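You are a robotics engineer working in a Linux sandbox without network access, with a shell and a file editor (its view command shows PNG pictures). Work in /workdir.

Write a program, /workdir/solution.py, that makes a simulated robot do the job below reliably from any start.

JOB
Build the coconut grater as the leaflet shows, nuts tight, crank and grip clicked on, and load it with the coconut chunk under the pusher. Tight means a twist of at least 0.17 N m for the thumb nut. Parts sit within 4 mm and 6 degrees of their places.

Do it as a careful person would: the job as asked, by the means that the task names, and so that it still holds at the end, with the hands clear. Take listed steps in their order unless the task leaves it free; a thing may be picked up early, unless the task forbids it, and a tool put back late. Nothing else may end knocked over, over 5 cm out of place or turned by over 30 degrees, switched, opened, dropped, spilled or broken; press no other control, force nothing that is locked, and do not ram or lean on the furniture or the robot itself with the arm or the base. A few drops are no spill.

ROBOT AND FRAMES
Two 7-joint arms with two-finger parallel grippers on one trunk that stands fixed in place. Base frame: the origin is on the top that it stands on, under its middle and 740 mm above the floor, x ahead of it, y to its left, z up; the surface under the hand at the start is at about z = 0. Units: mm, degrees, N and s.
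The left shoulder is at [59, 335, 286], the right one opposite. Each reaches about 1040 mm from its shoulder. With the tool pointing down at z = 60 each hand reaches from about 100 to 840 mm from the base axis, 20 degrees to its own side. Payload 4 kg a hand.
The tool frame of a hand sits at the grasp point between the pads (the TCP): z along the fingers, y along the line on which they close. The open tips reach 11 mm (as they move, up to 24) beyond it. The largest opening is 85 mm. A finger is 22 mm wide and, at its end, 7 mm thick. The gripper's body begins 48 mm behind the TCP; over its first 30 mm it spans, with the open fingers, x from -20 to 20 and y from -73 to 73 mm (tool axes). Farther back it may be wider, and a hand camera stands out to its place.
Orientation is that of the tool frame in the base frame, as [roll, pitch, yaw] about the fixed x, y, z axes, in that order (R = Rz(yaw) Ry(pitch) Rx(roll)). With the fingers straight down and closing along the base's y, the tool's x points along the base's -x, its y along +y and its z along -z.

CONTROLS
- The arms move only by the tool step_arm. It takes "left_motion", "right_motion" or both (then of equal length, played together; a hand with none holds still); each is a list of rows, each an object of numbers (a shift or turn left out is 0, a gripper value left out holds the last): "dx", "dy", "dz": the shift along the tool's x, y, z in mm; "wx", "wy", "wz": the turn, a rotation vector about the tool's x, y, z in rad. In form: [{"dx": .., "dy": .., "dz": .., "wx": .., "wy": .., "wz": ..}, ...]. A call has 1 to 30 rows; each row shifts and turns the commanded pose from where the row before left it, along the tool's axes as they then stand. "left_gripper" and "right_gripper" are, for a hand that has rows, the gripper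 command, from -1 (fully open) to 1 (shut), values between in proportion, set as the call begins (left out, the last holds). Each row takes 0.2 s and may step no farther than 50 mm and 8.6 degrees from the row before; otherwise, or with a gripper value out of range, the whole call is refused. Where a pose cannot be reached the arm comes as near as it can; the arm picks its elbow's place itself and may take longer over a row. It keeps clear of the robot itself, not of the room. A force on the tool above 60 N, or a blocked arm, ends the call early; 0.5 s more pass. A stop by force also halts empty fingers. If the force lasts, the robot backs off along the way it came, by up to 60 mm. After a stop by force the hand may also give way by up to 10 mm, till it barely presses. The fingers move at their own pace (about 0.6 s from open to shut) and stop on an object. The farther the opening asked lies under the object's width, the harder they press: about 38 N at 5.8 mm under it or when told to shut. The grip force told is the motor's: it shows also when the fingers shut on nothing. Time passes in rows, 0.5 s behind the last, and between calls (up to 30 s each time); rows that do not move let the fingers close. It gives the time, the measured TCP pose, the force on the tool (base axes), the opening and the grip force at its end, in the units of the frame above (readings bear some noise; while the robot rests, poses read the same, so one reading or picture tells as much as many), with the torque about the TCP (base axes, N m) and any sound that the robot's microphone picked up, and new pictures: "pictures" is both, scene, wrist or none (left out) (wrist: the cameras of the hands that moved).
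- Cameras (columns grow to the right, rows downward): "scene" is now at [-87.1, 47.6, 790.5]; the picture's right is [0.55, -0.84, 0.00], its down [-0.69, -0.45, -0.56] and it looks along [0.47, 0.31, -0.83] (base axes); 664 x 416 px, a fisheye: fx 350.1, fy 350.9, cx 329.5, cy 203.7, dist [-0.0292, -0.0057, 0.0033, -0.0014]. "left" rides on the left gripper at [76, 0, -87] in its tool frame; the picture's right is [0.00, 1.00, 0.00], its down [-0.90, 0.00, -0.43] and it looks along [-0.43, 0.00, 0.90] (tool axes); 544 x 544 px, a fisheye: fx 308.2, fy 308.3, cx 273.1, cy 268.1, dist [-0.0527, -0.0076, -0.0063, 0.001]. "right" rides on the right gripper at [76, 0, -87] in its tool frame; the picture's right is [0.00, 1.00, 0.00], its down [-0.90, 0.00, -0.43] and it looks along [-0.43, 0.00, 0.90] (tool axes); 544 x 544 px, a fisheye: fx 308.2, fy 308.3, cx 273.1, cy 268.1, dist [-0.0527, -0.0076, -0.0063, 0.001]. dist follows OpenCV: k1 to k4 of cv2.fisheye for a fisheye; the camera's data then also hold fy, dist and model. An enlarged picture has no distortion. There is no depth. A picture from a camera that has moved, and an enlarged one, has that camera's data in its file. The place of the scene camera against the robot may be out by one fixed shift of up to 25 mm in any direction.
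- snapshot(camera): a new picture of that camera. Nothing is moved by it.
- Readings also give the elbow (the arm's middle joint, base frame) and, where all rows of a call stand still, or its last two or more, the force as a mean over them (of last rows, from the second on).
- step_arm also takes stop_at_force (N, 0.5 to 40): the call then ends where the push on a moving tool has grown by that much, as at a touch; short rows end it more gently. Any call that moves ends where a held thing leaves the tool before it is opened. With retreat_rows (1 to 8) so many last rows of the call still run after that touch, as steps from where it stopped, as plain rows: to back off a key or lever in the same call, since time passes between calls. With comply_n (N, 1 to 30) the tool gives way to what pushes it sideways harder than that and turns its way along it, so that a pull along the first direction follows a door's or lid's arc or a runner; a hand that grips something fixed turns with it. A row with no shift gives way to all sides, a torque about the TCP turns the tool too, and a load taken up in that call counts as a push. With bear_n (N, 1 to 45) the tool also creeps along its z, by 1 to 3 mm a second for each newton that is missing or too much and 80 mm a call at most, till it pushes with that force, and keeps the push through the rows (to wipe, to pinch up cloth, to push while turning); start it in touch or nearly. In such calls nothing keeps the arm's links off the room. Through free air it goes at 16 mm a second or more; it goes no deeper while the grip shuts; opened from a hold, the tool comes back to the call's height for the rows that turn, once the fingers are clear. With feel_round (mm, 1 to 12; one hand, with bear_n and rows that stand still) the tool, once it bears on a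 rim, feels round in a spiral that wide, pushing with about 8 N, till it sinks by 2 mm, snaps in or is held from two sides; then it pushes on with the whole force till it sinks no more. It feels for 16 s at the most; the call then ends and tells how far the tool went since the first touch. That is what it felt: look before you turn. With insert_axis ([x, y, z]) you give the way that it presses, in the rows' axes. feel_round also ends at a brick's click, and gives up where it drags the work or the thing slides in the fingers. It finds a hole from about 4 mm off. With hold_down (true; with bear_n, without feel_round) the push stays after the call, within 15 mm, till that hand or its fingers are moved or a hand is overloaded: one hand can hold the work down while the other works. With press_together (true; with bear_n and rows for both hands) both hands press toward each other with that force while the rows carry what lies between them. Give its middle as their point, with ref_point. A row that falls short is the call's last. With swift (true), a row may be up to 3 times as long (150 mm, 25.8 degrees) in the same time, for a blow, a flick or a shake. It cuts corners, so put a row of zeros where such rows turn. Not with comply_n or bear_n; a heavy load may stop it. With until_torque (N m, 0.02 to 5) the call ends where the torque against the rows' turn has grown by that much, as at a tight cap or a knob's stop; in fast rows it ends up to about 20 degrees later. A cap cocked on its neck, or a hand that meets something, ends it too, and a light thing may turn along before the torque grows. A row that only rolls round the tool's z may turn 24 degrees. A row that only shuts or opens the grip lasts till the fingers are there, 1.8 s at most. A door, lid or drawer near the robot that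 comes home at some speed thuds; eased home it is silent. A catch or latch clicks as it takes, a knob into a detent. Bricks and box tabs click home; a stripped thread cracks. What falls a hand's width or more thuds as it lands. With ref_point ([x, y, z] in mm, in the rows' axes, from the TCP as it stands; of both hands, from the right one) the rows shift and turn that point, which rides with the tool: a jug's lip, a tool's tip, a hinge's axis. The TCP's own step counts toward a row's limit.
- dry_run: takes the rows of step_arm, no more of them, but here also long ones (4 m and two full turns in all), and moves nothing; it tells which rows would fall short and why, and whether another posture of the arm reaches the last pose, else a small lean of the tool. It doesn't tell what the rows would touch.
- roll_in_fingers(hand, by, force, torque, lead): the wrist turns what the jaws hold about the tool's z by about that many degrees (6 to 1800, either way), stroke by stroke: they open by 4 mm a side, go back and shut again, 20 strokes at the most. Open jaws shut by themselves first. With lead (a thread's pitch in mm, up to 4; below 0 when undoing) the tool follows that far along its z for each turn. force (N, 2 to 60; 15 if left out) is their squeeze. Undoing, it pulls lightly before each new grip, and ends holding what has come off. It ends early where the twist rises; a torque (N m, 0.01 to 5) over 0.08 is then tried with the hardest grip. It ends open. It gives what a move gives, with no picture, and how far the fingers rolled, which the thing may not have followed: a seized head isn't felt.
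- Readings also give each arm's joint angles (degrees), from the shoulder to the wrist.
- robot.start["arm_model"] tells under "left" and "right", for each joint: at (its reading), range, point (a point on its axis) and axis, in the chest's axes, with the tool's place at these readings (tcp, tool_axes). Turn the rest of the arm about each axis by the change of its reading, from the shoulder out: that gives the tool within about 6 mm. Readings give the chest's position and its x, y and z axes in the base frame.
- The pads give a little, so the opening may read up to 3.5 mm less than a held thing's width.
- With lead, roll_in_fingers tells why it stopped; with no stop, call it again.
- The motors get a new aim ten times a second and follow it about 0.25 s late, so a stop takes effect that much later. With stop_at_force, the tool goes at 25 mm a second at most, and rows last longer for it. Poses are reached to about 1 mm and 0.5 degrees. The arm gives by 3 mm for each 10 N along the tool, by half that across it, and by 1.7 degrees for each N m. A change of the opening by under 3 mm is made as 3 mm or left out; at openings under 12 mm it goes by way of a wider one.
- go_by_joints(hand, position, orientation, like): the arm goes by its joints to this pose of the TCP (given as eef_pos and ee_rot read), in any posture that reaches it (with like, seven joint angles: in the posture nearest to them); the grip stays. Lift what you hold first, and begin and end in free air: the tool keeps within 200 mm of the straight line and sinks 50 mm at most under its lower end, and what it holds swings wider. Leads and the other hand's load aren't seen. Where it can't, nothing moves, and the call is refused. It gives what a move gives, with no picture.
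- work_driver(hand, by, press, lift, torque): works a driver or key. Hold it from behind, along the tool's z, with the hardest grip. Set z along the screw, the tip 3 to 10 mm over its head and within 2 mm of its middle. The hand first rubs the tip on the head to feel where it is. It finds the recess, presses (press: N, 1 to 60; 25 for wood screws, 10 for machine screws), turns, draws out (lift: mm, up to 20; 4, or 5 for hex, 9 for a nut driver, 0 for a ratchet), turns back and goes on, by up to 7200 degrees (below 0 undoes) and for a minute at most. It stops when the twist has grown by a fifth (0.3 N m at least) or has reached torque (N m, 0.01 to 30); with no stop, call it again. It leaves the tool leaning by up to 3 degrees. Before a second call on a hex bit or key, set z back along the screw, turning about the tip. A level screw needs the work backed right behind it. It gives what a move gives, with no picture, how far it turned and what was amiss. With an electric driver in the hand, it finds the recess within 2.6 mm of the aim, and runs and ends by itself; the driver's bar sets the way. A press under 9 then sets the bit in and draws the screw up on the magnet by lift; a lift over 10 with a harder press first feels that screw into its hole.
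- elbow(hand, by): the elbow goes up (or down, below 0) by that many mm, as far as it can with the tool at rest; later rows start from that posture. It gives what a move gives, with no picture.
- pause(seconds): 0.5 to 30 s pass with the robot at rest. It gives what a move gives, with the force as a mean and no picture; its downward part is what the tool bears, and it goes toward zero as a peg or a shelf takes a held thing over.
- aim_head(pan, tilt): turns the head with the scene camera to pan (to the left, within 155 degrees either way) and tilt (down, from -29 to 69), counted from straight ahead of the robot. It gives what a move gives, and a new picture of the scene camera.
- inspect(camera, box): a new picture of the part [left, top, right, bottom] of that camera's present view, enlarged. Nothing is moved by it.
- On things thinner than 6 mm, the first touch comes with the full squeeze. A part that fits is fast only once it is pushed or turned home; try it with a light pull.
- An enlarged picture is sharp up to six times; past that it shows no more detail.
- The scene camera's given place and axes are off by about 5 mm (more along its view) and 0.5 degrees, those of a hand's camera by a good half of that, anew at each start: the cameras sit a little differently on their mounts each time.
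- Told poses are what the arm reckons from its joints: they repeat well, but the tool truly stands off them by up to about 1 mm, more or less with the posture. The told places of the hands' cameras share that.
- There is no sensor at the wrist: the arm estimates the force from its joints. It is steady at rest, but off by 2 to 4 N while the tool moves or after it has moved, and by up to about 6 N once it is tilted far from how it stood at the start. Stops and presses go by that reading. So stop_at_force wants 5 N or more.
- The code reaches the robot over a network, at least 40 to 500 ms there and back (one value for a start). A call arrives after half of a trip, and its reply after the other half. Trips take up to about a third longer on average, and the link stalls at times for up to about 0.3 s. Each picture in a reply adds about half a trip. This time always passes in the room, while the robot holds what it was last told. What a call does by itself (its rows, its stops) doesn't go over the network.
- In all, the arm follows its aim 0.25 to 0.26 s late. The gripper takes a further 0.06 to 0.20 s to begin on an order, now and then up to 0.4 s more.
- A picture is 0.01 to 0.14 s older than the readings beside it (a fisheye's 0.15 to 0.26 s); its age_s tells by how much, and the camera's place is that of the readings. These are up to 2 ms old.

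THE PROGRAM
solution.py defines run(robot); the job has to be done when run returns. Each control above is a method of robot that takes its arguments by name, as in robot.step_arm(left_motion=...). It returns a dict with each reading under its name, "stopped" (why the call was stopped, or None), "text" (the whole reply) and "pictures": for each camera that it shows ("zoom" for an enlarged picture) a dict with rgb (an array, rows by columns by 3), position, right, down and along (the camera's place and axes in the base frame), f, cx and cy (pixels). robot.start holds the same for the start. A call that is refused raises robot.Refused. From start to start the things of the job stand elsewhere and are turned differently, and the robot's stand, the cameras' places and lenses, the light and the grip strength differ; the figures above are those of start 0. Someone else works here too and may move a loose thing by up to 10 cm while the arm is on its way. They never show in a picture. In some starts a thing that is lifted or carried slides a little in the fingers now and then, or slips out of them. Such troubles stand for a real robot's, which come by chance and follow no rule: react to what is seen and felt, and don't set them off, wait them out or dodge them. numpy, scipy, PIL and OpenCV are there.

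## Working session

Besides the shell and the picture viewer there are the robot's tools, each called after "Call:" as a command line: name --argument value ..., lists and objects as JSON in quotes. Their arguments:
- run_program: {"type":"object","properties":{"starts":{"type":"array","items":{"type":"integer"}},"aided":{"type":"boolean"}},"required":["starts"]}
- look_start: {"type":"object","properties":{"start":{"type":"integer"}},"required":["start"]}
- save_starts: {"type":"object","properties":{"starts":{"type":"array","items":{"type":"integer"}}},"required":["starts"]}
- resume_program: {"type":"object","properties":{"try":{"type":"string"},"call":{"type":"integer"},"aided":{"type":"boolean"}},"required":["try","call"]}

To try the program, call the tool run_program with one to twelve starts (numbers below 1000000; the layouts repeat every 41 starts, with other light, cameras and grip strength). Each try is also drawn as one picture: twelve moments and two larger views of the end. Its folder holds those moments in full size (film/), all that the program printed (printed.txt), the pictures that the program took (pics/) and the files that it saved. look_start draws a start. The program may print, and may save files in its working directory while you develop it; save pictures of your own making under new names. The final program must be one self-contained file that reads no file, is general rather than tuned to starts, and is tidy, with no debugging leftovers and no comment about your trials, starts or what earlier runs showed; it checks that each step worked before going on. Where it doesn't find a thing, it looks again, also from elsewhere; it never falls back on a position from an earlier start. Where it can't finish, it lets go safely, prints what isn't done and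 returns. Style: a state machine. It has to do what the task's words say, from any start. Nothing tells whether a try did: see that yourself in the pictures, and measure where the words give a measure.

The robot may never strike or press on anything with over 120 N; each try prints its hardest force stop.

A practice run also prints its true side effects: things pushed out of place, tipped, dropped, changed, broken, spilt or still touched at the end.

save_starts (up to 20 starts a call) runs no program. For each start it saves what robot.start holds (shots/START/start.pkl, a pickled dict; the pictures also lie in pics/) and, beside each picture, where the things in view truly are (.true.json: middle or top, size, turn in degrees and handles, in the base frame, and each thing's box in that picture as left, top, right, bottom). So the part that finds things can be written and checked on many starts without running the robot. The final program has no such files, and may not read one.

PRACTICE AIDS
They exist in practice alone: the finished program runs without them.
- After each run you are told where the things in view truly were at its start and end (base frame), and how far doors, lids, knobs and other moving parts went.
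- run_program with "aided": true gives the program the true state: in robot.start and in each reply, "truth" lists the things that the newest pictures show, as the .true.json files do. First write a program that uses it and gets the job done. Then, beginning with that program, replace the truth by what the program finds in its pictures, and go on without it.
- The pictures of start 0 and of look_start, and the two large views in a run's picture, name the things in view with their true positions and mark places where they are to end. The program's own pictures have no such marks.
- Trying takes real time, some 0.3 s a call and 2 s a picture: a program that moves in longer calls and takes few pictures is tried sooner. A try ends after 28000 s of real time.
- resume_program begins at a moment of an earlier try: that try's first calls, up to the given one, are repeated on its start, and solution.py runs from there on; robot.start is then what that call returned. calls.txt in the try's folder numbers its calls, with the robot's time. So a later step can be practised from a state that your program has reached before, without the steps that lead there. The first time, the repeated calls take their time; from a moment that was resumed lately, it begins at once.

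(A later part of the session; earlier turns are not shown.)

```bash
cd /workdir && cat src/k_job.py | sed -n 1,420p
```

```text
# ----------------------------------------------------------------------------
# The job, as a state machine.
# ----------------------------------------------------------------------------

class State(Enum):
    START = auto()
    SURVEY = auto()
    SEARCH = auto()
    STUDY = auto()
    CHOOSE = auto()
    APPROACH = auto()
    GRASP = auto()
    SHIFT_BASE = auto()
    LIFT = auto()
    CARRY = auto()
    SET_DOWN = auto()
    STEADY = auto()
    ALIGN = auto()
    INSERT = auto()
    SCREW = auto()
    CLICK = auto()
    RELEASE = auto()
    VERIFY = auto()
    TURN_CRANK = auto()
    RECOVER = auto()
    FINISH = auto()
    DONE = auto()


class Job:
    MOST_MISHAPS = 30
    NUT_TORQUE = 0.24

    def __init__(self, robot):
        self.scene = Scene()
        self.body = Body(robot, self.scene)
        self.scout = Scout(self.body, self.scene)
        self.link, self.arms = self.body.link, self.body.arms
        self.part = self.plan = self.home = self.base_goal = self.helper = None
        self.plans = []
        self.mishaps = self.turnings = 0

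    def run(self, state=State.START):
        while state is not State.DONE:
            try:
                state = getattr(self, state.name.lower())()
            except Exception as mishap:
                print(f'{state.name.lower()}: {mishap}')
                self.mishaps += 1
                excess = self.mishaps - self.MOST_MISHAPS
                state = State.RECOVER if excess < 4 else State.FINISH if excess < 7 else State.DONE
        left = [part.kind.label for part in self.scene.parts if not part.fitted]
        print('Not done: ' + ', '.join(left) if left else 'The grater is built and loaded.')

    @property
    def arm(self):
        return self.plan.arm

    # ----- What the states share -----

    def sight(self, view, part, guess, spread, laden=False):
        """Looks for a part near a guess, if laden with all that is fitted on it; tells how well it matches."""
        group, kind = (self.scene.group(part), self.scene.appearance(part)) if laden else ([part], part.kind)
        frame = guess if part.fitted and part.host else None
        found, score = locate([self.scene.screened(view, *group)], kind.shape, guess, spread, frame)
        if score > 0.55 * part.kind.par:
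            self.scene.move(part, found)
        return score / part.kind.par

    def sight_seated(self, view, part, slack=0.0):
        """Looks for a fitted part within its play on its seat; the crank may also stand at another angle."""
        spread = (*np.maximum(part.play[:5], slack), 0 if part.kind.turned else max(part.play[5], slack))
        if part.swings and not self.sight_swing(view, part):
            return 0.0
        return self.sight(view, part, part.target @ turn(Z, part.swung if part.swings else 0), spread, True)

    def sight_swing(self, view, crank):
        """Looks for the crank's handle at every angle that it may have; tells whether one of them stands out."""
        shape = self.scene.appearance(crank).shape.about(self.scene.grip.peg_middle, 38)
        view = self.scene.screened(view, *self.scene.group(crank))
        tried = [locate([view], shape, T, (0.8, 0.8, 1.2, 0, 0, 4), T, seeds=1) for T in crank.swing_range()]
        found, score = max(tried, key=lambda entry: entry[1])
        clear = score > max(0.45, *(other + 0.1 for T, other in tried if gap(T, found)[1] > 18))
        if clear:
            self.scene.move(crank, found)
        return clear

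    def sight_peg(self, arm, part):
        """Looks closely at the peg that the part goes onto, and sets the host by it; tells how well it matches."""
        host = part.host
        view = arm.look(apply(host.pose, part.peg_middle + part.peg * np.array([X, -X, Y, -Y, Z, -Z])))
        found, score = locate([self.scene.screened(view, host)], host.kind.shape.about(part.peg_middle, part.peg),
                              host.pose, (1.5, 1.5, 0.4, 0, 0, 0))
        if score > 0.5:
            self.scene.move(host, found)
        return score

    def sight_hold(self, view):
        """Finds how the part lies in the fingers; tells whether that is still near enough to the grasp meant."""
        part, arm = self.part, self.arm
        if not self.holding():
            raise Mishap(f'the {part.kind.label} has left the fingers')
        part.pose = arm.tool @ part.held
        view = self.scene.screened(view, part)
        pinch = arm.tool @ shift(0, 0, tip_reach(arm.width) - 8)
        found, score = locate([view], part.kind.shape, part.pose, (1.5, 0.7, 1, 1, 2, 1), pinch)
        if score < 0.85 * part.kind.par:
            slid, better = locate([view], part.kind.shape, part.pose, (6, 0.7, 7, 1, 17, 1), pinch, seeds=6)
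            found = slid if better > score + 0.08 else found
        part.pose, part.held = found, inverse(arm.tool) @ found
        arm.load = cover(part.kind.solids, part.held)
        distance, angle = gap(pinch, found @ self.plan.grasp.tool @ inverse(arm.tool) @ pinch)
        return distance < 4.5 and angle < 9

    def holding(self):
        return self.arm.width > max(self.plan.grasp.width - 4, 2) and self.arm.reading('grip_force') > 5

    def let_go(self):
        """Opens the fingers where they are and draws them back."""
        arm, tool = self.arm, self.arm.tool
        arm.follow(paced(arm.aim, tool, 4) + [tool])
        arm.set_jaws(self.plan.grasp.opening)
        self.part.held, arm.load, arm.way_out = None, np.zeros((0, 4)), [tool @ LOOK]
        arm.glide(tool @ shift(0, 0, -30), stride=10)
        arm.glide(tool @ LOOK)
        arm.way_out = []

    def let_go_of_chute(self):
        if self.helper:
            arm, grasp, self.helper = self.helper.arm, self.helper.grasp, None
            tool = self.scene.hood.ideal @ grasp.tool
            if gap(arm.tool, tool)[0] < 15:
                arm.follow(paced(arm.aim, tool, 4) + [tool])
            arm.set_jaws(grasp.opening)
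            arm.back_out()

    def lose(self, part):
        part.lost, self.scout.sightings = True, []

    def fail(self, what):
        self.part.failures.append((self.arm.side, self.plan.grasp))
        raise Mishap(f'the {self.part.kind.label} {what}')

    # ----- Finding the parts -----

    def start(self):
        """Parks the arms, finds how their cameras sit, and from them the table's edges."""
        ys = [arm.tool[1, 3] for arm in self.arms]
        self.scene.furnish(np.linspace(min(-425, ys[1] - 90), max(442, ys[0] + 90), 6), np.full(6, 490.0))
        if not self.body.park_both():
            raise Mishap('the arms find no way to their rests')
        for arm in self.arms:
            if arm.width < OPEN - 2:
                arm.set_jaws(OPEN)
            if not (arm.calibrate() or arm.calibrate()):
                print(f'the {arm.side} camera is used as told')
        self.scene.furnish(*table_edges([self.scout.overview(arm) for arm in self.arms]))
        return State.SURVEY

    def survey(self):
        """Looks over the whole table for the parts, and for how high everything else stands."""
        overviews = [self.scout.look_over(target, 470, Z) for target in self.scene.lookouts]
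        if sum(overview is not None for overview in overviews) < 5:
            raise Mishap('the table cannot be looked over')
        self.scene.heights = heights([overview for overview in overviews if overview], self.scene.area)
        self.scout.assign()
        return State.CHOOSE

    def search(self):
        """Looks for a missing part: where it was last, on the plate, then all over the table, from above and aslant."""
        scene, scout = self.scene, self.scout
        part = next(part for part in scene.parts if part.lost)
        slants = [Z, apply(turn(X, 30), Z), apply(turn(X, -30), Z)]
        places, first = scene.lookouts, []
        if part.pose is not None:
            last = np.append(part.middle[:2], 20)
            places = sorted(places, key=lambda place: np.linalg.norm(place - last))
            first = [partial(scout.look_over, last, 420, slant, True) for slant in slants[:2]]
        looks = [partial(scout.look_over, place, 430, slant, part.pose is not None or slant is not Z)
                 for slant in slants for place in places]
        if first and scene.base.known:
            sides = [partial(scout.look_over_plate, scene.base.pose[:3, :3] @ (0.3, side, 1.4)) for side in (-1, 1)]
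            looks = sides + looks if np.linalg.norm(last - scene.base.middle) < 230 else looks + sides
        for look in first + looks:
            if scout.assign():
                return State.CHOOSE
            look()
        return State.CHOOSE if scout.assign() else State.FINISH

    def study(self):
        doubtful = [part for part in self.scene.parts if part.doubtful]
        part = min(doubtful, key=lambda p: min(np.linalg.norm(arm.tool[:3, 3] - p.middle) + 200 * arm.resting for arm in self.arms))
        if not self.scout.study(part):
            self.scene.decoys.append(Sighting(part.kind, part.pose))
            part.lost = True
            self.scene.sort_clutter()
        part.doubtful, part.rivals = False, []
        return State.CHOOSE

    # ----- Fetching -----

    def errands(self):
        """The parts that might be fetched next, the most pressing first."""
        scene, due = self.scene, self.scene.due
        if due is scene.parts[1] and not scene.base.checked:
            self.base_goal = better_base(scene, self.arms) if scene.base.moves < 2 else None
            scene.base.checked = True
        if self.base_goal is not None:
            yield from in_the_way(scene, self.base_goal)
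            yield scene.base
            self.base_goal = None
        for part in scene.parts:
            if not part.fitted and part is not due and not part.checked and cornered(scene, part, self.arms):
                yield part
        yield due
        yield from blockers(scene, due, self.arms)

    def choose(self):
        if any(part.doubtful for part in self.scene.parts):
            return State.STUDY
        if any(part.lost for part in self.scene.parts):
            return State.SEARCH
        grip = self.scene.grip
        if grip.host.fitted and abs(grip.host.swung) > (4 if grip.fitted else 10) and self.turnings < 2:
            return State.TURN_CRANK
        for part in self.errands() if self.scene.due else ():
            self.plans = Planner(self.scene, part, self.arms).fetch_plans()
            if self.plans:
                self.part = part
                return State.APPROACH
        return State.FINISH

    def approach(self):
        for self.plan in self.plans:
            if self.body.reach(self.arm, self.plan.first):
                return State.GRASP
            self.part.failures.append((self.arm.side, self.plan.grasp))
        raise Mishap(f'there is no way to the {self.part.kind.label}')

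    def grasp(self):
        """Closes in on the part in two steps, looking before each, and grips it."""
        part, arm, grasp = self.part, self.arm, self.plan.grasp
        arm.set_jaws(grasp.opening)
        arm.way_out = [arm.tool]
        for slack, least in ((4, 0.66), (1.2, 0.55)):
            if self.sight(arm.look(part.corners()), part, part.pose, on_table(part.kind, part.pose, slack, 1.3 * slack)) < least:
                self.lose(part)
                self.fail('is not where it was')
            tool = part.pose @ self.plan.turned @ grasp.tool
            if slack > 2:
                arm.glide(tool @ shift(0, 0, -45))
        if arm.feel(tool, 10) and gap(arm.tool, tool)[0] > 2:
            self.lose(part)
            self.fail('or something beside it met the fingers')
        arm.set_jaws(grasp.width - 3 if part.kind.delicate else 0)
        if not self.holding():
            arm.follow([arm.aim] * 2)
        if not self.holding() or arm.width > grasp.width + 4:
            self.lose(part)
            self.fail('is not between the fingers')
        if part is self.scene.base:
            return State.SHIFT_BASE
        arm.way_out = [drawn_out(part, arm.aim)]
        part.pose = part.pose @ self.plan.turned
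        part.held = inverse(arm.tool) @ part.pose
        arm.load = cover(part.kind.solids, part.held)
        return State.LIFT

    def shift_base(self):
        """Slides the base a little, to where there is room for the crank."""
        base, arm = self.part, self.arm
        goal = self.base_goal @ inverse(base.pose) @ arm.aim
        arm.follow(paced(arm.aim, moved(arm.aim, 3 * Z), 2) + paced(moved(arm.aim, 3 * Z), moved(goal, 3 * Z), 4) + [goal] * 2)
        self.scene.move(base, self.base_goal)
        self.base_goal, base.doubtful = None, True
        base.moves += 1
        self.let_go()
        for part in self.scene.parts:
            part.checked = False
        return State.CHOOSE

    def lift(self):
        top = self.arm.way_out[0]
        self.arm.glide(between(self.arm.aim, top, [0.2])[0], stride=8)
        self.arm.glide(top)
        self.arm.way_out = []
        return State.CARRY

    def carry(self):
        """Takes the part over its seat, or over a free spot if it has to be gripped anew."""
        part, arm, grasp = self.part, self.arm, self.plan.grasp
        firm = self.sight_hold(arm.look(part.corners(arm.tool @ part.held)))
        fitting = grasp.fitting and firm and part.misses < 4 and self.scene.base.known and self.mishaps < self.MOST_MISHAPS
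        for plan in Planner(self.scene, part, self.arms).carry_plans(arm, replace(grasp, tool=inverse(part.held), fitting=fitting)):
            if self.body.reach(arm, plan.first):
                self.plan = replace(plan, grasp=grasp)
                return State.SET_DOWN if plan.spot is not None else State.STEADY if plan.helper else State.ALIGN
        raise Mishap(f'there is no way to carry the {part.kind.label}')

    def set_down(self):
        part, arm = self.part, self.arm
        before = part.held
        self.sight_hold(arm.look(part.corners(arm.tool @ part.held)))
        if gap(before, part.held)[1] > 8:
            return State.CARRY
        spot = self.plan.spot @ self.plan.turned
        tool = spot @ inverse(part.held)
        arm.way_out = [arm.tool]
        arm.glide(moved(tool, 25 * Z))
        arm.feel(moved(tool, -2 * Z), 7, 3.5)
        part.pose, part.checked, part.misses = spot, False, 0
        part.moves += 1
        self.let_go()
        if self.sight(arm.look(part.corners()), part, spot, on_table(part.kind, spot, 6, 10)) < 0.66:
            self.lose(part)
        return State.CHOOSE if self.mishaps < self.MOST_MISHAPS and part.moves < 10 else State.FINISH

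    # ----- Fitting -----

    def steady(self):
        """The other hand grips the chute, which squares the grater's head, and bears down on it."""
        plan, base = self.plan.helper, self.scene.base
        arm = plan.arm
        if not self.body.travel(arm, plan.first):
            self.fail('leaves the other hand no way to the chute')
        arm.set_jaws(plan.grasp.opening)
        self.sight_base(arm)
        tool = self.scene.hood.ideal @ plan.grasp.tool
        self.helper, arm.way_out = plan, [arm.tool]
        arm.glide(tool @ shift(0, 0, -45))
        if arm.feel(tool, 10) and gap(arm.tool, tool)[0] > 4:
            raise Mishap('the fingers met the chute')
        arm.set_jaws(0)
        if abs(arm.width - plan.grasp.width) > 4:
            raise Mishap('the chute is not between the fingers')
        arm.follow([moved(tool, -depth * Z) for depth in (2, 4, 6, 8, 8)])
        return State.ALIGN

    def sight_base(self, arm):
        """Checks that the grater stands where it did, and follows it if it has slid; tells how well it matches."""
        base = self.scene.base
        view = arm.look(base.corners())
        merit = self.sight(view, base, base.pose, base.play)
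        if merit < 0.55 and self.sight(view, base, base.pose, (12, 12, 0, 0, 0, 6), True) > 0.55:
            merit = self.sight(view, base, base.pose, base.play)
        return merit

    def align(self):
        """Finds how the part lies in the fingers and, from there or from close by, where its seat is."""
        part, arm, host, other = self.part, self.arm, self.part.host, self.body.other(self.arm)
        held, target, hover = part.held, part.target, arm.aim
        if not self.sight_hold(arm.look(part.corners(arm.tool @ held))) or gap(held, part.held)[1] > 5:
            self.let_go_of_chute()
            return State.CARRY
        merits = [1.0 if self.helper else self.sight_base(arm)]
        if part.peg:
            arm.way_out = [hover]
            arm.glide(peek(arm, part, self.scene.around() + self.scene.built() + arm_solids(other, other.joints)))
            part.pose = arm.tool @ part.held
        view = arm.look(np.concatenate([host.extent(), part.corners(part.target)]))
        merits += [self.sight_seated(view, p) for p in host.lineage[1:]]
        merits.append(self.sight(view, host, host.pose, (0.7, 0.7, 0.3, 0.3, 0.3, 0 if host.kind.turned else 0.7)))
        if part.peg:
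            self.sight_peg(arm, part)
            arm.glide(hover)
        if max(merits) < 0.55:
            self.lose(self.scene.base)
            raise Mishap('the grater is not where it was')
        if gap(target, part.target)[0] > 15:
            raise Mishap(f'the {host.kind.label} has moved')
        return State.INSERT

    def insert(self):
        """Feels the part into its seat; after a miss it aims a little to one side."""
        part, arm, way, base = self.part, self.arm, self.part.inward, self.scene.base
        aside = swing(Z, way)[:3, :3] @ level(137.5 * len(part.failures)) * (1.2 if part.misses > 1 else 0)
        self.home = moved(part.target @ self.plan.turned @ inverse(part.held), aside)
        if part.fastening == 'screws':
            self.home = self.home @ part.held @ turn(Z, STROKE) @ inverse(part.held)
        hover, before, end, _ = fit_path(part, self.home)
        arm.way_out = [hover]
        arm.glide(before)
        arm.way_out = [before, hover]
        if part.host is base:
            stood, part.pose = base.pose, arm.tool @ part.held
            if self.sight_base(arm) < 0.45 or gap(stood, base.pose)[0] > 8:
                raise Mishap('the base has moved')
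        self.link.heard = ''
        near, beyond = moved(end, -3 * way), moved(end, (0 if part.fastening == 'drops' else 4) * way)
        arm.follow(paced(before, near, 2.5 if part.fastening == 'screws' else 3.5) + paced(near, beyond, 1.2), stop_at_force=8)
        short = (end - arm.tool)[:3, 3] @ way
        if not self.holding() or short > {'screws': 8, 'clicks': 6}.get(part.fastening, 5):
            part.misses += 1
            self.fail(f'stopped {short:.0f} mm short of its seat')
        if part.fastening == 'rests' and short > 0:
            arm.follow(paced(arm.aim, moved(arm.aim, (short + 0.5) * way), 1.5))
        return {'screws': State.SCREW, 'clicks': State.CLICK}.get(part.fastening, State.RELEASE)

    def screw(self):
        """Runs the nut down in light strokes that slip when it is snug, then tightens it to a measured twist."""
        part, arm, opening = self.part, self.arm, self.plan.grasp.width + 8
        height = (self.home - arm.tool)[:3, 3] @ part.inward
        square = moved(part.target @ self.plan.turned @ self.plan.grasp.tool, -part.inward * (height - 1.5))

        def at(*shares):
            return [square @ turn(Z, STROKE * share) for share in shares]

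        arm.follow(paced(arm.aim, *at(-1), 2) + at(-1, -2 / 3, -1 / 3, 0, 1 / 3, 2 / 3, 1))
        for strokes in (43, 8, 8, 16):
            for _ in range(strokes):
                arm.follow(between(arm.aim, *at(-1), (0, 1 / 3, 2 / 3, 1)), opening)
                arm.follow(at(-1, -1 / 3, 1 / 3, 1), self.plan.grasp.width - 2.5)
            arm.follow(at(1, 1 / 3, -1 / 3, -1, -1), opening)
            reply = self.link.call('roll_in_fingers', hand=arm.side, by=1.7 * STROKE, torque=self.NUT_TORQUE, lead=1)
            arm.aim = arm.tool
            tight = 'rose to the torque' in reply['text']
            if tight:
                break
        arm.glide(*at(0))
        if not tight:
```

```bash
cd /workdir && cat src/k_job.py | sed -n 420,540p; cat src/i_choice.py
```

```text
        if not tight:
            self.let_go()
            part.pose = moved(part.target, -part.inward * height)
            self.fail('does not get tight')
        return State.RELEASE

    def click(self):
        """Pushes harder step by step until the part snaps on; the grip then leads the crank to where it hangs."""
        part, arm, way = self.part, self.arm, self.part.inward
        start = arm.aim
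        for depth in np.arange(2.5, 46, 2.5):
            spent = -arm.force @ way > 52 or (arm.tool - self.home)[:3, 3] @ way > 13
            if 'snap' in self.link.heard or spent or arm.follow([moved(start, way * depth)] * 3):
                break
        arm.follow(paced(arm.aim, self.home, 4) + [self.home] * 2)
        if 'snap' not in self.link.heard and not arm.feel(moved(self.home, -9 * way), 8, 2):
            part.misses += 2
            self.fail('does not click on')
        if part.host.swings and 1.5 < abs(part.host.swung) < 15:
            arm.follow(paced(arm.aim, moved(arm.aim, -handle_arc(part)[0]), 2), stop_at_force=15)
            self.scene.move(part.host, part.host.pose @ turn(Z, -part.host.swung))
        return State.RELEASE

    def release(self):
        self.part.pose = self.part.target @ (self.plan.turned if self.part.swings else np.eye(4))
        self.let_go()
        self.part.fitted = True
        self.let_go_of_chute()
        return State.VERIFY

    def seated(self, view):
        """Tells whether the picture shows the part on its seat."""
        part = self.part
        for p in part.host.lineage[1:]:
            self.sight_seated(view, p)
        return self.sight_seated(view, part, 1.5) > 0.6 and gap(part.pose, part.target)[0] < 3.5

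    def verify(self):
        part, arm = self.part, self.arm
        for slant in (None, Z, part.host.pose[:3, :3] @ unit((1, 1, 1.5)), part.host.pose[:3, :3] @ unit((1, -1, 1.5))):
            arm = arm if slant is None else self.body.see(part.middle, 290, [slant])
            if arm and self.seated(arm.look(np.concatenate([part.extent(), part.host.extent()]))):
                self.turnings = 0
                return State.CHOOSE
        part.fitted = False
        self.lose(part)
        self.fail('is not on its seat')

    def turn_crank(self):
        """Takes the crank by its handle and leads it round till it hangs."""
        grip, crank = self.scene.grip, self.scene.grip.host
        self.turnings += 1
        plans = [plan for arm in self.arms for plan in swing_plans(self.scene, arm, self.body.other(arm))]
        plans.sort(key=lambda plan: plan.price + plan.arm.resting)
        plan = next((plan for plan in plans if self.body.reach(plan.arm, plan.first)), None)
        if plan is None:
            return State.CHOOSE
        self.part, self.plan, arm, swung = crank, plan, plan.arm, crank.swung
        arm.set_jaws(plan.grasp.opening)
        self.sight_seated(arm.look(crank.extent()), crank)
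        if abs(crank.swung - swung) > 10:
            return State.CHOOSE
        tool = pose(grip.target[:3, 3], grip.ideal[:3, :3]) @ plan.turned @ plan.grasp.tool
        arm.way_out = [arm.tool]
        arm.glide(tool @ shift(0, 0, -40))
        arm.feel(tool, 10)
        arm.set_jaws(plan.grasp.width - 2.5)
        arc = [moved(arm.tool, offset) for offset in handle_arc(grip) - handle_arc(grip)[0]]
        if self.holding() and not arm.follow([T for A, B in zip(arc, arc[1:]) for T in paced(A, B, 4.5)], stop_at_force=20):
            self.scene.move(crank, crank.pose @ turn(Z, -crank.swung))
        self.let_go()
        self.sight_seated(arm.look(crank.extent()), crank)
        return State.CHOOSE

    # ----- Mishaps, and the end -----

    def recover(self):
        """Gets the hands clear, and goes on with what is still held or else with a fresh look."""
        part = self.part
        for arm in self.arms:
            arm.aim = arm.tool
        if self.scene.heights is None:
            return State.START if self.mishaps < 3 else State.FINISH
        if part and part.held is not None and not self.holding():
            part.pose = moved(self.arm.tool @ part.held, -(self.arm.tool[2, 3] - 20) * Z)
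            part.held, self.arm.load = None, np.zeros((0, 4))
            self.lose(part)
        if self.plan:
            if part.held is None:
                self.arm.set_jaws(self.plan.grasp.opening)
            if not self.arm.back_out() and part.held is not None:
                self.part.pose = self.arm.tool @ part.held
                self.let_go()
            self.let_go_of_chute()
        if part and part.held is not None:
            return State.CARRY
        return State.CHOOSE if self.mishaps < self.MOST_MISHAPS else State.FINISH

    def finish(self):
        """Lowers what is still held till it touches down, lets go of everything and parks the arms."""
        self.let_go_of_chute()
        if self.part and self.part.held is not None:
            self.arm.feel(moved(self.arm.tool, -self.arm.tool[2, 3] * Z), 7)
            self.let_go()
        self.body.park_both()
        return State.DONE


def run(robot):
    Job(robot).run()
# ----------------------------------------------------------------------------
# Choosing which hand takes a part how, and whether it is set down on the way.
# ----------------------------------------------------------------------------

LOOK = shift(0, 0, -105)
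HOVER = shift(-20, 0, -65)
LEAD_IN = 9.0
STROKE = 30.0
PAD_CORNERS = Shape(pads(24)).corners
CHUTE_GRASPS = grasps((0, 0, 62), -Z, Y, 41.5, 14, (-30, -45, -15), spare=20, best_tilt=-30)
CRANK_PIN_GRASPS = grasps((0, 0, 17), -Y, X, 8, 8.5, (15, 30, 45), spare=20, best_tilt=30, side_cost=1.5)

CRAMPED = 12.0
SET_DOWN_PRICE = 6.0
FAILURE_PRICE = 4.0


@dataclass
class Plan:
    """A hand, its grasp, which of the part's like sides it is used on, and the postures at the path's ends.

    spot: the pose in which the part is to be set down. helper: the plan for the other hand to steady the grater.
    """
    arm: Arm
    grasp: Grasp
    turned: np.ndarray
    first: np.ndarray
    last: np.ndarray
    price: float
    spot: np.ndarray = None
    helper: 'Plan' = None


@dataclass
class Ways:
    """Paths of the tool, each for one place of the part, one of its like sides and one of the grasps."""
    grasps: list
    paths: np.ndarray
    place: np.ndarray
    turned: np.ndarray
    grasp: np.ndarray
    prices: np.ndarray = None

    def priced(self, part, carrying, around, built, spare=(0, -6)):
        """Prices the paths by the room that they leave the hand, and its load between the keys carrying.

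        spare: the least room that the hand and the load must keep from the things around.
        """
        self.prices = np.full(len(self.paths), np.inf)
        for k in np.unique(self.grasp):
            grasp, live = self.grasps[k], np.flatnonzero(self.grasp == k)
            hand, load = hand_spheres(grasp.opening), cover(part.kind.solids, inverse(grasp.tool))
            live = live[above_table(self.paths[live], np.concatenate([hand, hand_spheres(grasp.width)])) > 0.3]
            self.prices[live] = grasp.cost / 2
            for spheres, keys, solids, least, wanted in ((hand, slice(None), around, spare[0], 20),
                                                         (hand, slice(None), built, 0, 5),
                                                         (load, carrying, around, spare[1], 10)):
                live = live[np.isfinite(self.prices[live])]
                if len(live):
                    room = room_for(self.paths[live, keys], spheres, solids)
                    self.prices[live] += 2 * crowding(room - least, wanted - least)
        return self


class Options:
    """The postures in which an arm can follow ways."""

    def __init__(self, arm, ways, solids, helper=None):
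        found = postures(arm, ways.paths, ways.prices, solids, 5000)
        self.arm, self.ways, self.helper = arm, ways, helper
        self.path, self.first, self.last, self.price = found.path, found.first, found.last, found.price
        self.place, self.grasp = ways.place[self.path], ways.grasp[self.path]

    def cheapest(self, places=1):
        """The least price for each place and grasp."""
        table = np.full((places, len(self.ways.grasps)), np.inf)
        np.minimum.at(table, (self.place, self.grasp), self.price)
        return table

    def plans(self, onward=0.0, spots=None):
        """The best few plans from where the arm is, at most two for a path."""
        totals = self.price + onward + effort(self.arm.joints[None], self.first)[0]
        chosen = []
        for k in np.argsort(totals)[:200]:
            if np.isfinite(totals[k]) and len(chosen) < 8 and (self.path[chosen] == self.path[k]).sum() < 2:
                chosen.append(k)
        return [Plan(self.arm, self.ways.grasps[self.grasp[k]], self.ways.turned[self.path[k]], self.first[k], self.last[k],
                     totals[k], None if spots is None else spots[self.place[k]], self.helper) for k in chosen]


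def lifted(tool):
    return moved(tool, max(70, 210 - tool[2, 3]) * Z)


def drawn_out(part, tool):
    """Where the tool goes once it has the part: up, or back out of the seat if the part is stuck on its way in."""
    off = part.pose[:3, 3] - part.target[:3, 3] if part.host is not None and part.host.fitted else 1000 * Z
    if np.linalg.norm(np.cross(off, part.way if part.host is None else part.inward)) < 6 and np.linalg.norm(off) < part.travel:
        return moved(tool, -part.inward * (part.travel + LEAD_IN))
    return lifted(tool)


def table_ways(scene, part, grasps, places=None):
    """Paths that take the part from where it lies, or from other places; backward, they put it there."""
    turns = np.array(part.kind.symmetries)
    tools = (part.pose[None] if places is None else places)[:, None, None] @ turns[:, None] @ np.array([g.tool for g in grasps])
    place, side, grasp = np.nonzero((tools[..., 2, 2] < -0.25) & (np.abs(tools[..., 2, 1]) < 0.45))
    paths = [(T @ LOOK, T, drawn_out(part, T) if places is None else lifted(T)) for T in tools[place, side, grasp]]
    ways = Ways(grasps, np.reshape(paths, (-1, 3, 4, 4)), place, turns[side], grasp)
    return ways.priced(part, slice(1, 3), scene.around(part), scene.built(part))


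def fit_path(part, home):
    """The tool's poses for a fitting: hovering, about to enter, letting go, drawn back."""
    before = moved(home, -part.inward * (part.travel + LEAD_IN))
    if part.fastening == 'drops':
        mouth = apply(part.host.pose, part.host.kind.shape.high * Z)[2]
        home = moved(home, max(mouth + 3 - apply(home, PAD_CORNERS)[:, 2].min(), 0) * Z)
    return before @ HOVER, before, home, home @ LOOK


def fit_ways(scene, part, grasps, beside):
    turns = np.array(part.turns or part.kind.symmetries)
    homes = part.target @ turns[:, None] @ np.array([g.tool for g in grasps])
    side, grasp = np.nonzero((homes[..., 2, 2] < 0.1) & [g.fitting for g in grasps])
    paths = np.reshape([fit_path(part, home) for home in homes[side, grasp]], (-1, 4, 4, 4))
    ways = Ways(grasps, paths, np.zeros(len(paths), int), turns[side], grasp)
    ways.priced(part, slice(0, 3), scene.around(part) + beside, scene.built(part), (4, 4))
    if part.fastening == 'screws':
        ways.paths = np.concatenate([paths, paths[:, 2:3] @ turn(Z, STROKE), paths[:, 2:3] @ turn(Z, -STROKE)], 1)
    return ways


def steady_plans(scene, part, arm):
    """Ways to hold the grater by its chute, leaning away from the crank."""
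    hood = scene.hood
    paths = np.array([(hood.ideal @ g.tool @ LOOK, hood.ideal @ g.tool) for g in CHUTE_GRASPS])
    count = len(paths)
    ways = Ways(CHUTE_GRASPS, paths, np.zeros(count, int), np.tile(np.eye(4), (count, 1, 1)), np.arange(count))
    ways.priced(hood, slice(0, 2), scene.around(part), Solids())
    return Options(arm, ways, scene.around(part) + scene.built(part)).plans()


def handle_arc(grip):
    """How far the crank's handle is from where it hangs, at steps on its way there."""
    crank = grip.host
    places = [(crank.pose @ turn(Z, -angle) @ grip.seat)[:3, 3] for angle in np.linspace(0, crank.swung, 7)]
    return np.array(places) - places[-1]


def swing_plans(scene, arm, other):
    """Ways to take the crank by its handle and lead it round, the hand not turning, till it hangs."""
    grip, crank = scene.grip, scene.grip.host
    grasps = [g for g in grip.kind.grasps if g.fitting] if grip.fitted else CRANK_PIN_GRASPS
    turns = np.array(grip.kind.symmetries)
    tools = grip.ideal @ turns[:, None] @ np.array([g.tool for g in grasps])
    side, grasp = np.nonzero(tools[..., 2, 2] < 0.1)
    arcs = [[moved(T, offset) for offset in handle_arc(grip)] for T in tools[side, grasp]]
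    paths = np.array([(arc[0] @ LOOK, *arc[::2], arc[-1] @ LOOK) for arc in arcs])
    ways = Ways(grasps, paths, np.zeros(len(paths), int), turns[side], grasp)
    around, built = scene.around() + arm_solids(other, other.rest), scene.built(crank).add(crank.pose, crank.kind.solids[:1])
    return Options(arm, ways.priced(grip, slice(1, 5), around, built, (4, 0)), around + built).plans()


def free_places(scene, part):
    """Poses in which the part could lie on free patches of the table."""
    cells = GRID[::6, ::6][(scene.area & (GRID[..., 0] > 60))[::6, ::6]]
    solids = scene.around(part) + scene.workspace() + Solids(balls=[np.append(scene.due.middle, 90)] * (part is not scene.due))
    room = solids.clearance(cells[:, None] + np.array([10, 60, 150])[:, None] * Z, np.zeros(3), 200) - part.kind.shape.radius
    merit = np.where(room > 10, np.minimum(room, 85) - 0.06 * np.linalg.norm(cells - (340, 0, 0), axis=1), -np.inf)
    places = []
    for _ in range(3):
        if np.isfinite(merit.max()):
            cell = cells[merit.argmax()]
            merit[np.linalg.norm(cells - cell, axis=1) < 160] = -np.inf
            for rest in part.kind.rests:
                period = 360 / len(part.kind.symmetries) if abs(rest[2, 2]) > 0.99 else 360
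                places += [pose(cell) @ turn(Z, yaw) @ rest for yaw in np.arange(0, period, 45)]
    return np.reshape(places, (-1, 4, 4))


class Planner:
    """Finds the ways to handle one part."""

    def __init__(self, scene, part, arms):
        self.scene, self.part, self.arms = scene, part, arms
        self.due = part is scene.due
        self.later = scene.ahead(part)

    def other(self, arm):
        return self.arms[arm is self.arms[0]]

    def options(self, arm, ways):
        other = self.other(arm)
        return Options(arm, ways, self.scene.around(self.part) + self.scene.built(self.part) + arm_solids(other, other.rest))

    def fittings(self, arm, grasps):
        """The options for fitting the part when it is due, the other hand steadying the grater for a click."""
        scene, other = self.later, self.other(arm)
        part = scene.parts[self.scene.parts.index(self.part)]
        helpers = steady_plans(scene, part, other)[::2] if part.fastening == 'clicks' else [None]
        tried = []
        for helper in helpers or [None]:
            beside = arm_solids(other, other.rest, *((helper.first, helper.last) if helper else ()))
            ways = fit_ways(scene, part, grasps, beside)
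            ways.prices += helper.price / 2 if helper else 0.0 if helpers else np.inf
            tried.append(Options(arm, ways, scene.around(part) + scene.built(part) + beside, helper))
            if tried[-1].cheapest().min() < CRAMPED / 2:
                break
        return min(tried, key=lambda options: options.cheapest().min())

    def penalties(self, arm):
        """For each grasp, a price for the times that it has failed with this arm."""
        return np.array([FAILURE_PRICE * sum(side == arm.side and g is grasp for side, g in self.part.failures)
                         for grasp in self.part.kind.grasps])

    def stops(self):
        """Poses to set the part down in, the price of going on from each, and the prices of each arm and grasp there."""
        grasps, places = self.part.kind.grasps, free_places(self.scene, self.part)
        ways = table_ways(self.scene, self.part, grasps, places)
        there = np.array([self.options(arm, ways).cheapest(len(places)) for arm in self.arms])
        fitting = np.array([self.fittings(arm, grasps).cheapest() + self.penalties(arm) for arm in self.arms])
        fitting = fitting if self.due else np.minimum(fitting, 40)
        onward = SET_DOWN_PRICE + (there + fitting).min((0, 2))
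        again = (there + onward[:, None]).min(1, keepdims=True, initial=np.inf)
        return places, SET_DOWN_PRICE + (there + np.minimum(fitting, again)).min((0, 2)), there

    def fetchings(self):
        ways = table_ways(self.scene, self.part, self.part.kind.grasps)
        return [self.options(arm, ways) for arm in self.arms]

    def fetch_price(self):
        return min(options.cheapest().min() for options in self.fetchings())

    def fetch_plans(self):
        """Ways to fetch the part from which the job can go on, the best first."""
        fetchings, plans = self.fetchings(), []
        for fetch in fetchings:
            fetch.price += self.penalties(fetch.arm)[fetch.grasp] + (0.0 if self.other(fetch.arm).resting else 0.7)
            if self.part is self.scene.base:
                plans += fetch.plans()
            elif self.due and len(fetch.path):
                fitting, onward = self.fittings(fetch.arm, self.part.kind.grasps), np.full(len(fetch.path), np.inf)
                for k in np.intersect1d(fetch.grasp, fitting.grasp):
                    a, b = fetch.grasp == k, fitting.grasp == k
                    onward[a] = (effort(fetch.last[a], fitting.first[b]) + fitting.price[b]).min(1)
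                plans += fetch.plans(onward)
        cramped = min((plan.price for plan in plans), default=np.inf) > CRAMPED
        if cramped and not self.part.fitted and any(len(fetch.path) for fetch in fetchings):
            _, onward, there = self.stops()
            for fetch, prices in zip(fetchings, there):
                plans += fetch.plans((prices + onward[:, None]).min(0, initial=np.inf)[fetch.grasp])
        return sorted(plans, key=lambda plan: plan.price)

    def carry_plans(self, arm, grasp):
        """Ways to fit or set down the part that the arm holds, the best first."""
        plans = self.fittings(arm, [grasp]).plans() if self.due and grasp.fitting else []
        if not plans or plans[0].price > CRAMPED / 2 + SET_DOWN_PRICE:
            places, onward, _ = self.stops()
            for fall in (0, 7, 15):
                ways = table_ways(self.scene, self.part, [grasp], shift(0, 0, fall) @ places)
                ways.paths = ways.paths[:, ::-1]
                putting = self.options(arm, ways)
                plans += putting.plans(np.minimum(onward, 100)[putting.place], places)
                if plans:
                    break
        return sorted(plans, key=lambda plan: plan.price)


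def building_price(scene, arms, base):
    """The price of the hardest sideways fitting with the base at that pose, were no loose part in the way."""
    scene = scene.ahead(scene.base)
    scene.move(scene.base, base)
    for part in scene.parts[1:]:
        part.pose = None
    worst = 0.0
    for part in scene.parts[:0:-1]:
        if abs((part.host.ideal[:3, :3] @ part.way)[2]) < 0.5 and np.isfinite(worst):
            planner = Planner(scene, part, arms)
            worst = max(worst, min(planner.fittings(arm, part.kind.grasps).cheapest().min() for arm in arms))
    return worst


def better_base(scene, arms):
    """A pose close by for the base, if the grater can hardly be built where it stands."""
    base = scene.base
    best, least = None, building_price(scene, arms, base.pose) - SET_DOWN_PRICE
    if least < CRAMPED - SET_DOWN_PRICE:
        return None
    poses = np.array([moved(base.pose @ turn(Z, yaw), reach * level(way)) for yaw in (0, 12, -12, 24, -24)
                      for reach, way in [(0, 0)] + [(r, w) for r in (20, 40) for w in range(0, 360, 45)]])
    fixed = scene.furniture + scene.clutter
    sides = np.array([(40, -140, 40, 0), (200, 0, 80, 0), (230, 0, 200, 0)])
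    room = sum(fixed.clearance(placed(point[None], poses), np.zeros(1), 90) for point in sides)
    paths = np.stack([np.tile(base.pose, (len(poses), 1, 1)), poses], 1)
    plate = cover(base.kind.solids[:1], np.eye(4))
    room -= np.where(room_for(paths, plate, fixed) > 2, 0, np.inf) + 25 * (room_for(paths, plate, scene.around()) < 2)
    for T in poses[np.argsort(-room)[:8]]:
        price = building_price(scene, arms, T)
        if price < least:
            best, least = T, price
    return best


def in_the_way(scene, goal):
    """The loose parts that the base would run into on its way to that pose."""
    path, plate = np.array([[scene.base.pose, goal]]), cover(scene.base.kind.solids[:1], np.eye(4))
    return [part for part in scene.parts if not part.fitted and room_for(path, plate, scene.solids(lambda p: p is part))[0] < 2]


def cornered(scene, part, arms):
    """Tells whether the grater, as it grows, will shut in a part that is still easy to take."""
    later = scene.ahead(part)
    then = Planner(later, later.parts[scene.parts.index(part)], arms).fetch_price()
    part.checked = then < CRAMPED or part.moves >= 2
    return not part.checked and Planner(scene, part, arms).fetch_price() + SET_DOWN_PRICE < then


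def blockers(scene, part, arms):
    """The loose parts that stand near a part or its seat: first those whose removal alone makes way."""
    def distance(other):
        return min(np.linalg.norm((other.middle - point)[:2]) for point in (part.middle, part.target[:3, 3] - 60 * part.inward))

    near = sorted((p for p in scene.parts if not p.fitted and p is not part and p.moves < 3 and distance(p) < 200), key=distance)
    for other in near:
        trial = scene.ahead(part)
        trial.parts[scene.parts.index(other)].pose = None
        if Planner(trial, trial.due, arms).fetch_plans():
            yield other
    yield from (other for other in near if not other.moves)
```

```bash
cd /workdir && cat src/h_scene.py src/f_arm.py
```

```text
# ----------------------------------------------------------------------------
# What is known about the table: the furniture, the parts and their places.
# ----------------------------------------------------------------------------

STAND = Solids().add(np.eye(4), [
    rod(52, 0, 25), rod(30, 0, 400), rod(30, 400, 800), box((-20, -30, 0), (70, 30, 110)),
    *(rod(61, 0, 340, 60, y) for y in (330, -330))])


@dataclass(eq=False)
class Part:
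    """A part, with its seat on its host and the way (in the host's frame) and length of its travel there.

    play: how far it may sit off its seat, along and about its own axes. turns: the turns
    about its seat in which it may be brought, if not just those in which it looks the same.
    peg: if it goes onto a peg of its host, the radius of a ball that holds this peg.
    """
    kind: Kind
    host: 'Part' = None
    seat: np.ndarray = None
    travel: float = 0.0
    way: np.ndarray = field(default_factory=lambda: -Z)
    fastening: str = 'rests'
    turns: list = None
    swings: bool = False
    peg: float = 0.0
    play: tuple = (1.2, 1.2, 1.0, 1.2, 1.2, 2.0)

    pose: np.ndarray = None
    held: np.ndarray = None
    lost: bool = True
    doubtful: bool = False
    checked: bool = False
    fitted: bool = False
    moves: int = 0
    misses: int = 0
    failures: list = field(default_factory=list)
    rivals: list = field(default_factory=list)

    @property
    def known(self):
        return not self.lost and (self.host is None or not self.fitted or self.host.known)

    @property
    def target(self):
        return self.host.pose @ self.seat

    @property
    def ideal(self):
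        return self.pose if self.host is None else self.host.ideal @ self.seat

    @property
    def inward(self):
        return self.host.pose[:3, :3] @ self.way

    @property
    def peg_middle(self):
        """In the host's frame."""
        return self.seat[:3, 3] - self.way * self.travel / 2

    @property
    def swung(self):
        """By how many degrees the part stands turned about its seat."""
        return heading((inverse(self.ideal) @ self.pose)[:3, 0])

    @property
    def lineage(self):
        """The parts that carry this one, from the base up, and itself."""
        return [self] if self.host is None else self.host.lineage + [self]

    @property
    def middle(self):
        return apply(self.pose, self.kind.shape.middle)

    def corners(self, T=None):
        return apply(self.pose if T is None else T, self.kind.shape.corners)

    def swing_range(self):
        """The poses to which the part may have swung since it was last seen."""
        if not self.swings:
            return [self.pose]
        return [self.target @ turn(Z, angle) for angle in np.arange(min(self.swung, 0) - 36, max(self.swung, 0) + 42, 12)]

    def extent(self):
        return np.concatenate([self.corners(T) for T in self.swing_range()])


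def leaflet():
    """The parts in the order of the leaflet's steps."""
    kinds = make_kinds()
    base = Part(kinds['base'], fitted=True, play=(2, 2, 0.5, 0, 0, 1))
    bowl = Part(kinds['bowl'], base, shift(-33, 0, 16), 5)
    post = Part(kinds['post'], base, shift(40, 0, 16), 30, play=(0.6, 0.6, 0.4, 0.6, 0.6, 1.2))
    pin = Part(kinds['pin'], base, shift(40, -21.5, 31.5) @ turn(X, 90), 51, Y, play=(0.8, 0.8, 1.5, 1, 1, 6))
    cradle = Part(kinds['cradle'], post, shift(0, 0, 85), 16, peg=22, play=(1.2, 1.2, 0.6, 1.5, 1.5, 3.5))
    drum = Part(kinds['drum'], cradle, shift(-34, 0, 48.8) @ turn(Y, 90), 25, play=(0.6, 0.6, 1.5, 0.8, 0.8, 0))
    hood = Part(kinds['hood'], cradle, shift(0, 0, 49.5), 25, play=(0.8, 0.8, 0.6, 0.7, 0.7, 1))
    nuts = [Part(kinds['nut'], cradle, shift(0, y, 57.5), 12.5, fastening='screws', turns=about_z(2), peg=10)
            for y in (-56, 56)]
    crank = Part(kinds['crank'], drum, shift(0, 0, 78.5), 14, fastening='clicks', swings=True, peg=22,
                 turns=[turn(Z, angle) for angle in range(-120, 121, 30)], play=(0.7, 0.7, 1, 1, 1, 1.5))
    grip = Part(kinds['grip'], crank, shift(70, 0, 8.5), 23, fastening='clicks', peg=22)
    chunk = Part(kinds['chunk'], hood, shift(0, 0, 24.5), 54, fastening='drops', play=(2.5, 2.5, 1, 3, 3, 6))
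    pusher = Part(kinds['pusher'], hood, shift(0, 0, 48.2), 30, fastening='drops', play=(1.2, 1.2, 1.2, 2, 2, 3))
    return [base, bowl, post, pin, cradle, drum, hood, *nuts, crank, grip, chunk, pusher]


class Scene:
    def __init__(self):
        self.parts = leaflet()
        self.furniture = Solids()
        self.clutter = Solids().add(np.eye(4), [box((0, -900, 0), (700, 900, 170))])
        self.area = self.heights = None
        self.lookouts, self.decoys = [], []

    @property
    def base(self):
        return self.parts[0]

    @property
    def hood(self):
        return self.parts[-1].host

    @property
    def grip(self):
        return self.parts[-3]

    @property
    def due(self):
        return next((part for part in self.parts if not part.fitted), None)

    def furnish(self, ys, fronts):
        """Sets up the walls beside the table's edges, the leaflets that lean at its back, and the robot's stand."""
        left, right = ys[-1] + 8, ys[0] + 5
        self.furniture = Solids().add(np.eye(4), [
            box((-900, left, -100), (1100, left + 200, 1600)), box((-900, right - 200, -100), (1100, right, 1600)),
            box((fronts.max() + 190, -900, -100), (1200, 900, 1600))]) + STAND
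        for span in np.array_split(np.arange(len(ys)), min(len(ys), 6)):
            self.furniture.add(shift(fronts[span].min() + 3) @ turn(Y, 26.6),
                               [box((0, ys[span[0]] - 15, -20), (120, ys[span[-1]] + 15, 300))])
        x, y = GRID[..., 0], GRID[..., 1]
        self.area = (y > right + 20) & (y < left - 16) & (x < np.interp(y, ys, fronts) - 8) & (x > -20)
        depths = 30 + (np.median(fronts) - 30) * np.array([0.25, 0.75])
        self.lookouts = [np.array([x, y, 20]) for k, y in enumerate(np.linspace(left - 155, right + 150, 4))
                         for x in np.roll(depths, k)]

    def sort_clutter(self):
        """Takes the parts that have been found off the map of heights; the rest of it is clutter."""
        cells = GRID[::3, ::3].reshape(-1, 1, 3) + np.array([8, 30, 55])[:, None] * Z
        near = self.solids(lambda part: part.known).clearance(cells, np.zeros(3)) < 22
        self.heights[near.reshape(self.heights.shape)] = 0
        self.clutter = Solids().add(np.eye(4), boxes_round(self.heights))
        for decoy in self.decoys:
            self.clutter.add(decoy.pose, decoy.kind.solids)

    def solids(self, chosen):
        solids = Solids()
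        for part in self.parts:
            if part.pose is not None and part.held is None and chosen(part):
                solids.add(part.pose, part.kind.solids)
        return solids

    def around(self, but=None):
        """All that stands round the grater."""
        return self.furniture + self.clutter + self.solids(lambda p: not p.fitted and p is not but)

    def built(self, but=None):
        return self.solids(lambda p: p.fitted and but not in p.lineage)

    def workspace(self):
        """The room that the grater will take, with that for sliding in the pin, the crank and its grip."""
        return Solids().add(self.base.pose, [box((-95, -60, 0), (95, 60, 60)), box((-5, -150, 0), (85, 70, 280)),
                                             box((85, -45, 0), (230, 45, 280))])

    def group(self, part):
        """The part and all that is fitted on it."""
        return [p for p in self.parts if p is part or (p.fitted and part in p.lineage)]

    def appearance(self, part):
        """The part's kind, in the shape that it has with all that is fitted on it."""
        group = self.group(part)
        if len(group) == 1:
            return part.kind
        pieces = [piece.placed(inverse(part.pose) @ p.pose) for p in group for piece in p.kind.shape.pieces]
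        return replace(part.kind, shape=Shape(pieces))

    def move(self, part, T):
        if part.pose is not None:
            for p in self.group(part)[1:]:
                p.pose = T @ inverse(part.pose) @ p.pose
        part.pose = T

    def ahead(self, part):
        """A copy of the scene as it will be when that part is due."""
        scene = copy.copy(self)
        scene.parts = [copy.copy(p) for p in self.parts]
        for k, p in enumerate(scene.parts[1:], 1):
            p.host = scene.parts[self.parts.index(p.host)]
            if k < self.parts.index(part) and not p.fitted:
                p.pose, p.fitted, p.held = p.target, True, None
        return scene

    def screened(self, view, *shown):
        """The view, knowing that parts near the ones shown may hide them."""
        near = [p for p in self.parts if p.known and p not in shown and np.linalg.norm(p.middle - shown[0].middle) < 260]
        twin = copy.copy(view)
        twin.screens = np.concatenate([view.screens] + [apply(p.pose, p.kind.shape.triangles) for p in near])
        return twin


# ----------------------------------------------------------------------------
# Moving an arm and looking through its camera.
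# ----------------------------------------------------------------------------

class Link:
    """The robot and its latest readings."""

    def __init__(self, robot):
        self.robot, self.readings = robot, dict(robot.start)
        self.heard = ''

    def call(self, control, **arguments):
        reply = getattr(self.robot, control)(**arguments)
        self.readings.update(reply)
        self.heard += ' '.join(line for line in reply['text'].splitlines() if line.startswith('heard'))
        return reply


def between(A, B, shares):
    """Poses on the straight way from A to B."""
    twist = to_twist(inverse(A) @ B)
    return [A @ from_twist(share * twist) for share in shares]


def eased(A, B, stride):
    """Rows of at most stride mm and a few degrees from A to B, starting and ending gently."""
    distance, angle = gap(A, B)
    count = math.ceil(max(distance / stride, angle / 4.5, 1e-3))
    weights = np.array([0.5] + [1.0] * (count - 1) + [0.35, 0.15])
    return between(A, B, np.cumsum(weights) / weights.sum())


def paced(A, B, stride):
    count = math.ceil(max(gap(A, B)[0] / stride, gap(A, B)[1] / 3, 1e-3))
    return between(A, B, np.arange(1, count + 1) / count)


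class Arm:
    def __init__(self, link, side):
        self.link, self.side = link, side
        self.chain = Chain(link.readings, side)
        self.aim = self.tool
        self.lens = View(link.readings['pictures'][side])
        self.camera = inverse(self.tool) @ self.lens.told
        self.mount = np.eye(4)
        self.load = np.zeros((0, 4))
        self.way_out, self.shunned, self.balked = [], [], None
        self.rest = np.radians([0, -15, 0, 68, 0, 92, 0]) * self.chain.signs

    def reading(self, name):
        return np.array(self.link.readings[f'{self.side}_{name}'], float)

    @property
    def tool(self):
        return pose(self.reading('eef_pos'), Rotation.from_euler('xyz', self.reading('ee_rot'), degrees=True).as_matrix())

    @property
    def joints(self):
        return np.radians(self.reading('joint angles'))

    @property
    def width(self):
        return float(np.clip(self.reading('grip_width'), 0, OPEN))

    @property
    def force(self):
        return self.reading('wrist_force')

    @property
    def resting(self):
        return bool(np.abs(self.joints - self.rest).max() < 0.2)

    def tool_at(self, joints):
        return self.chain.forward(joints[None])[0][0]

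    def spheres(self):
        return np.concatenate([hand_spheres(self.width), self.load])

    def shuns(self, tools):
        """Tells which poses of the tool are like one that the robot has refused to go to."""
        like = np.zeros(tools.shape[:-2], bool)
        for T in self.shunned:
            like |= (np.linalg.norm((tools - T)[..., :3, 3], axis=-1) < 25) & ((tools * T)[..., :3, :3].sum((-1, -2)) > 2.93)
        return like

    def screens(self):
        """The triangles of the gripper, in its own frame."""
        return np.concatenate([linkage(self.width), Shape(pads(self.width)).triangles])

    def follow(self, poses, width=None, **options):
        """Goes through the poses, one a row. Tells why the arm was stopped, if it was."""
        if width is not None:
            options[f'{self.side}_gripper'] = float(np.clip(1 - 2 * width / OPEN, -1, 1))
        for first in range(0, len(poses), 30):
            rows = []
            for T in poses[first:first + 30]:
                twist = to_twist(inverse(self.aim) @ T).round(7)
                rows.append(dict(zip(('dx', 'dy', 'dz', 'wx', 'wy', 'wz'), twist.tolist())))
                self.aim = T
            stopped = self.link.call('step_arm', **{f'{self.side}_motion': rows}, **options)['stopped']
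            if stopped:
                self.aim = self.tool
                return stopped
        return None

    def glide(self, *targets, stride=28.0, width=None):
        """Goes through free air, straight from target to target."""
        poses = [T for A, B in zip((self.aim, *targets), targets) for T in eased(A, B, stride)]
        stopped = self.follow(poses + poses[-1:], width)
        if stopped or gap(self.tool, targets[-1])[0] > 4:
            self.aim = self.tool
            raise Mishap(f'the {self.side} arm did not get through')

    def feel(self, target, force, stride=5.0):
        """Goes slowly toward the target; tells whether something stopped it."""
        return bool(self.follow(paced(self.aim, target, stride), stop_at_force=force))

    def set_jaws(self, width):
        self.follow([self.aim] * 3, width)

    def back_out(self):
        """Goes gently back along the way that the hand came in by."""
        self.aim, targets, self.way_out = self.tool, self.way_out, []
        return not any(self.feel(target, 25) for target in targets)

    def go(self, goal):
        """Goes straight to a posture by the joints, in legs so short that the robot keeps to that way."""
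        start, self.balked = self.joints, None
        count = math.ceil((np.abs(goal - start) / np.radians((40, 40, 40, 40, 40, 40, 80))).max())
        for joints in np.linspace(start, goal, count + 1)[1:]:
            T = self.tool_at(joints)
            angles = Rotation.from_matrix(T[:3, :3]).as_euler('xyz', degrees=True)
            try:
                stopped = self.link.call('go_by_joints', hand=self.side, position=T[:3, 3].tolist(),
                                         orientation=angles.tolist(), like=np.degrees(joints).tolist())['stopped']
            except self.link.robot.Refused:
                self.balked = joints
                return False
            self.aim = self.tool
            if stopped:
                raise Mishap(f'the {self.side} arm was stopped on its way')
            if np.abs(self.joints - joints).max() > 0.2:
                return False
        return True

    def look(self, points):
        """An enlarged picture that holds these points."""
        self.lens.pose = self.tool @ self.camera @ self.mount
        pixels = np.clip(self.lens.project(points), 0, self.lens.size - 1)
        side = int(np.clip(np.ptp(pixels, axis=0).max() + 24, 110, self.lens.size.min()))
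        corner = np.clip((pixels.min(0) + pixels.max(0) - side) // 2, 0, self.lens.size - side).astype(int)
        reply = self.link.call('inspect', camera=self.side, box=[*corner.tolist(), *(corner + side).tolist()])
        return self.view(reply['pictures']['zoom'])

    def look_wide(self):
        return self.view(self.link.call('snapshot', camera=self.side)['pictures'][self.side])

    def view(self, picture):
        view = View(picture, self.mount)
        view.screens = apply(self.tool, self.screens())
        return view

    def calibrate(self):
        """Finds how the camera sits on the hand from where it sees the open pads."""
        shape = Shape(pads(float(self.reading('grip_width'))))
        self.mount = np.eye(4)
        view = self.look(apply(self.tool, shape.corners))
        view.screens = apply(self.tool, linkage(self.width))
        seen, score = locate([view], shape, self.tool, (2.5, 2.5, 2.5, 0.25, 0.25, 0.25), view.told)
        if score > 0.6:
            self.mount = inverse(view.told) @ self.tool @ inverse(seen) @ view.told
        return score > 0.6


class Mishap(Exception):
    """Something did not go as planned."""
```

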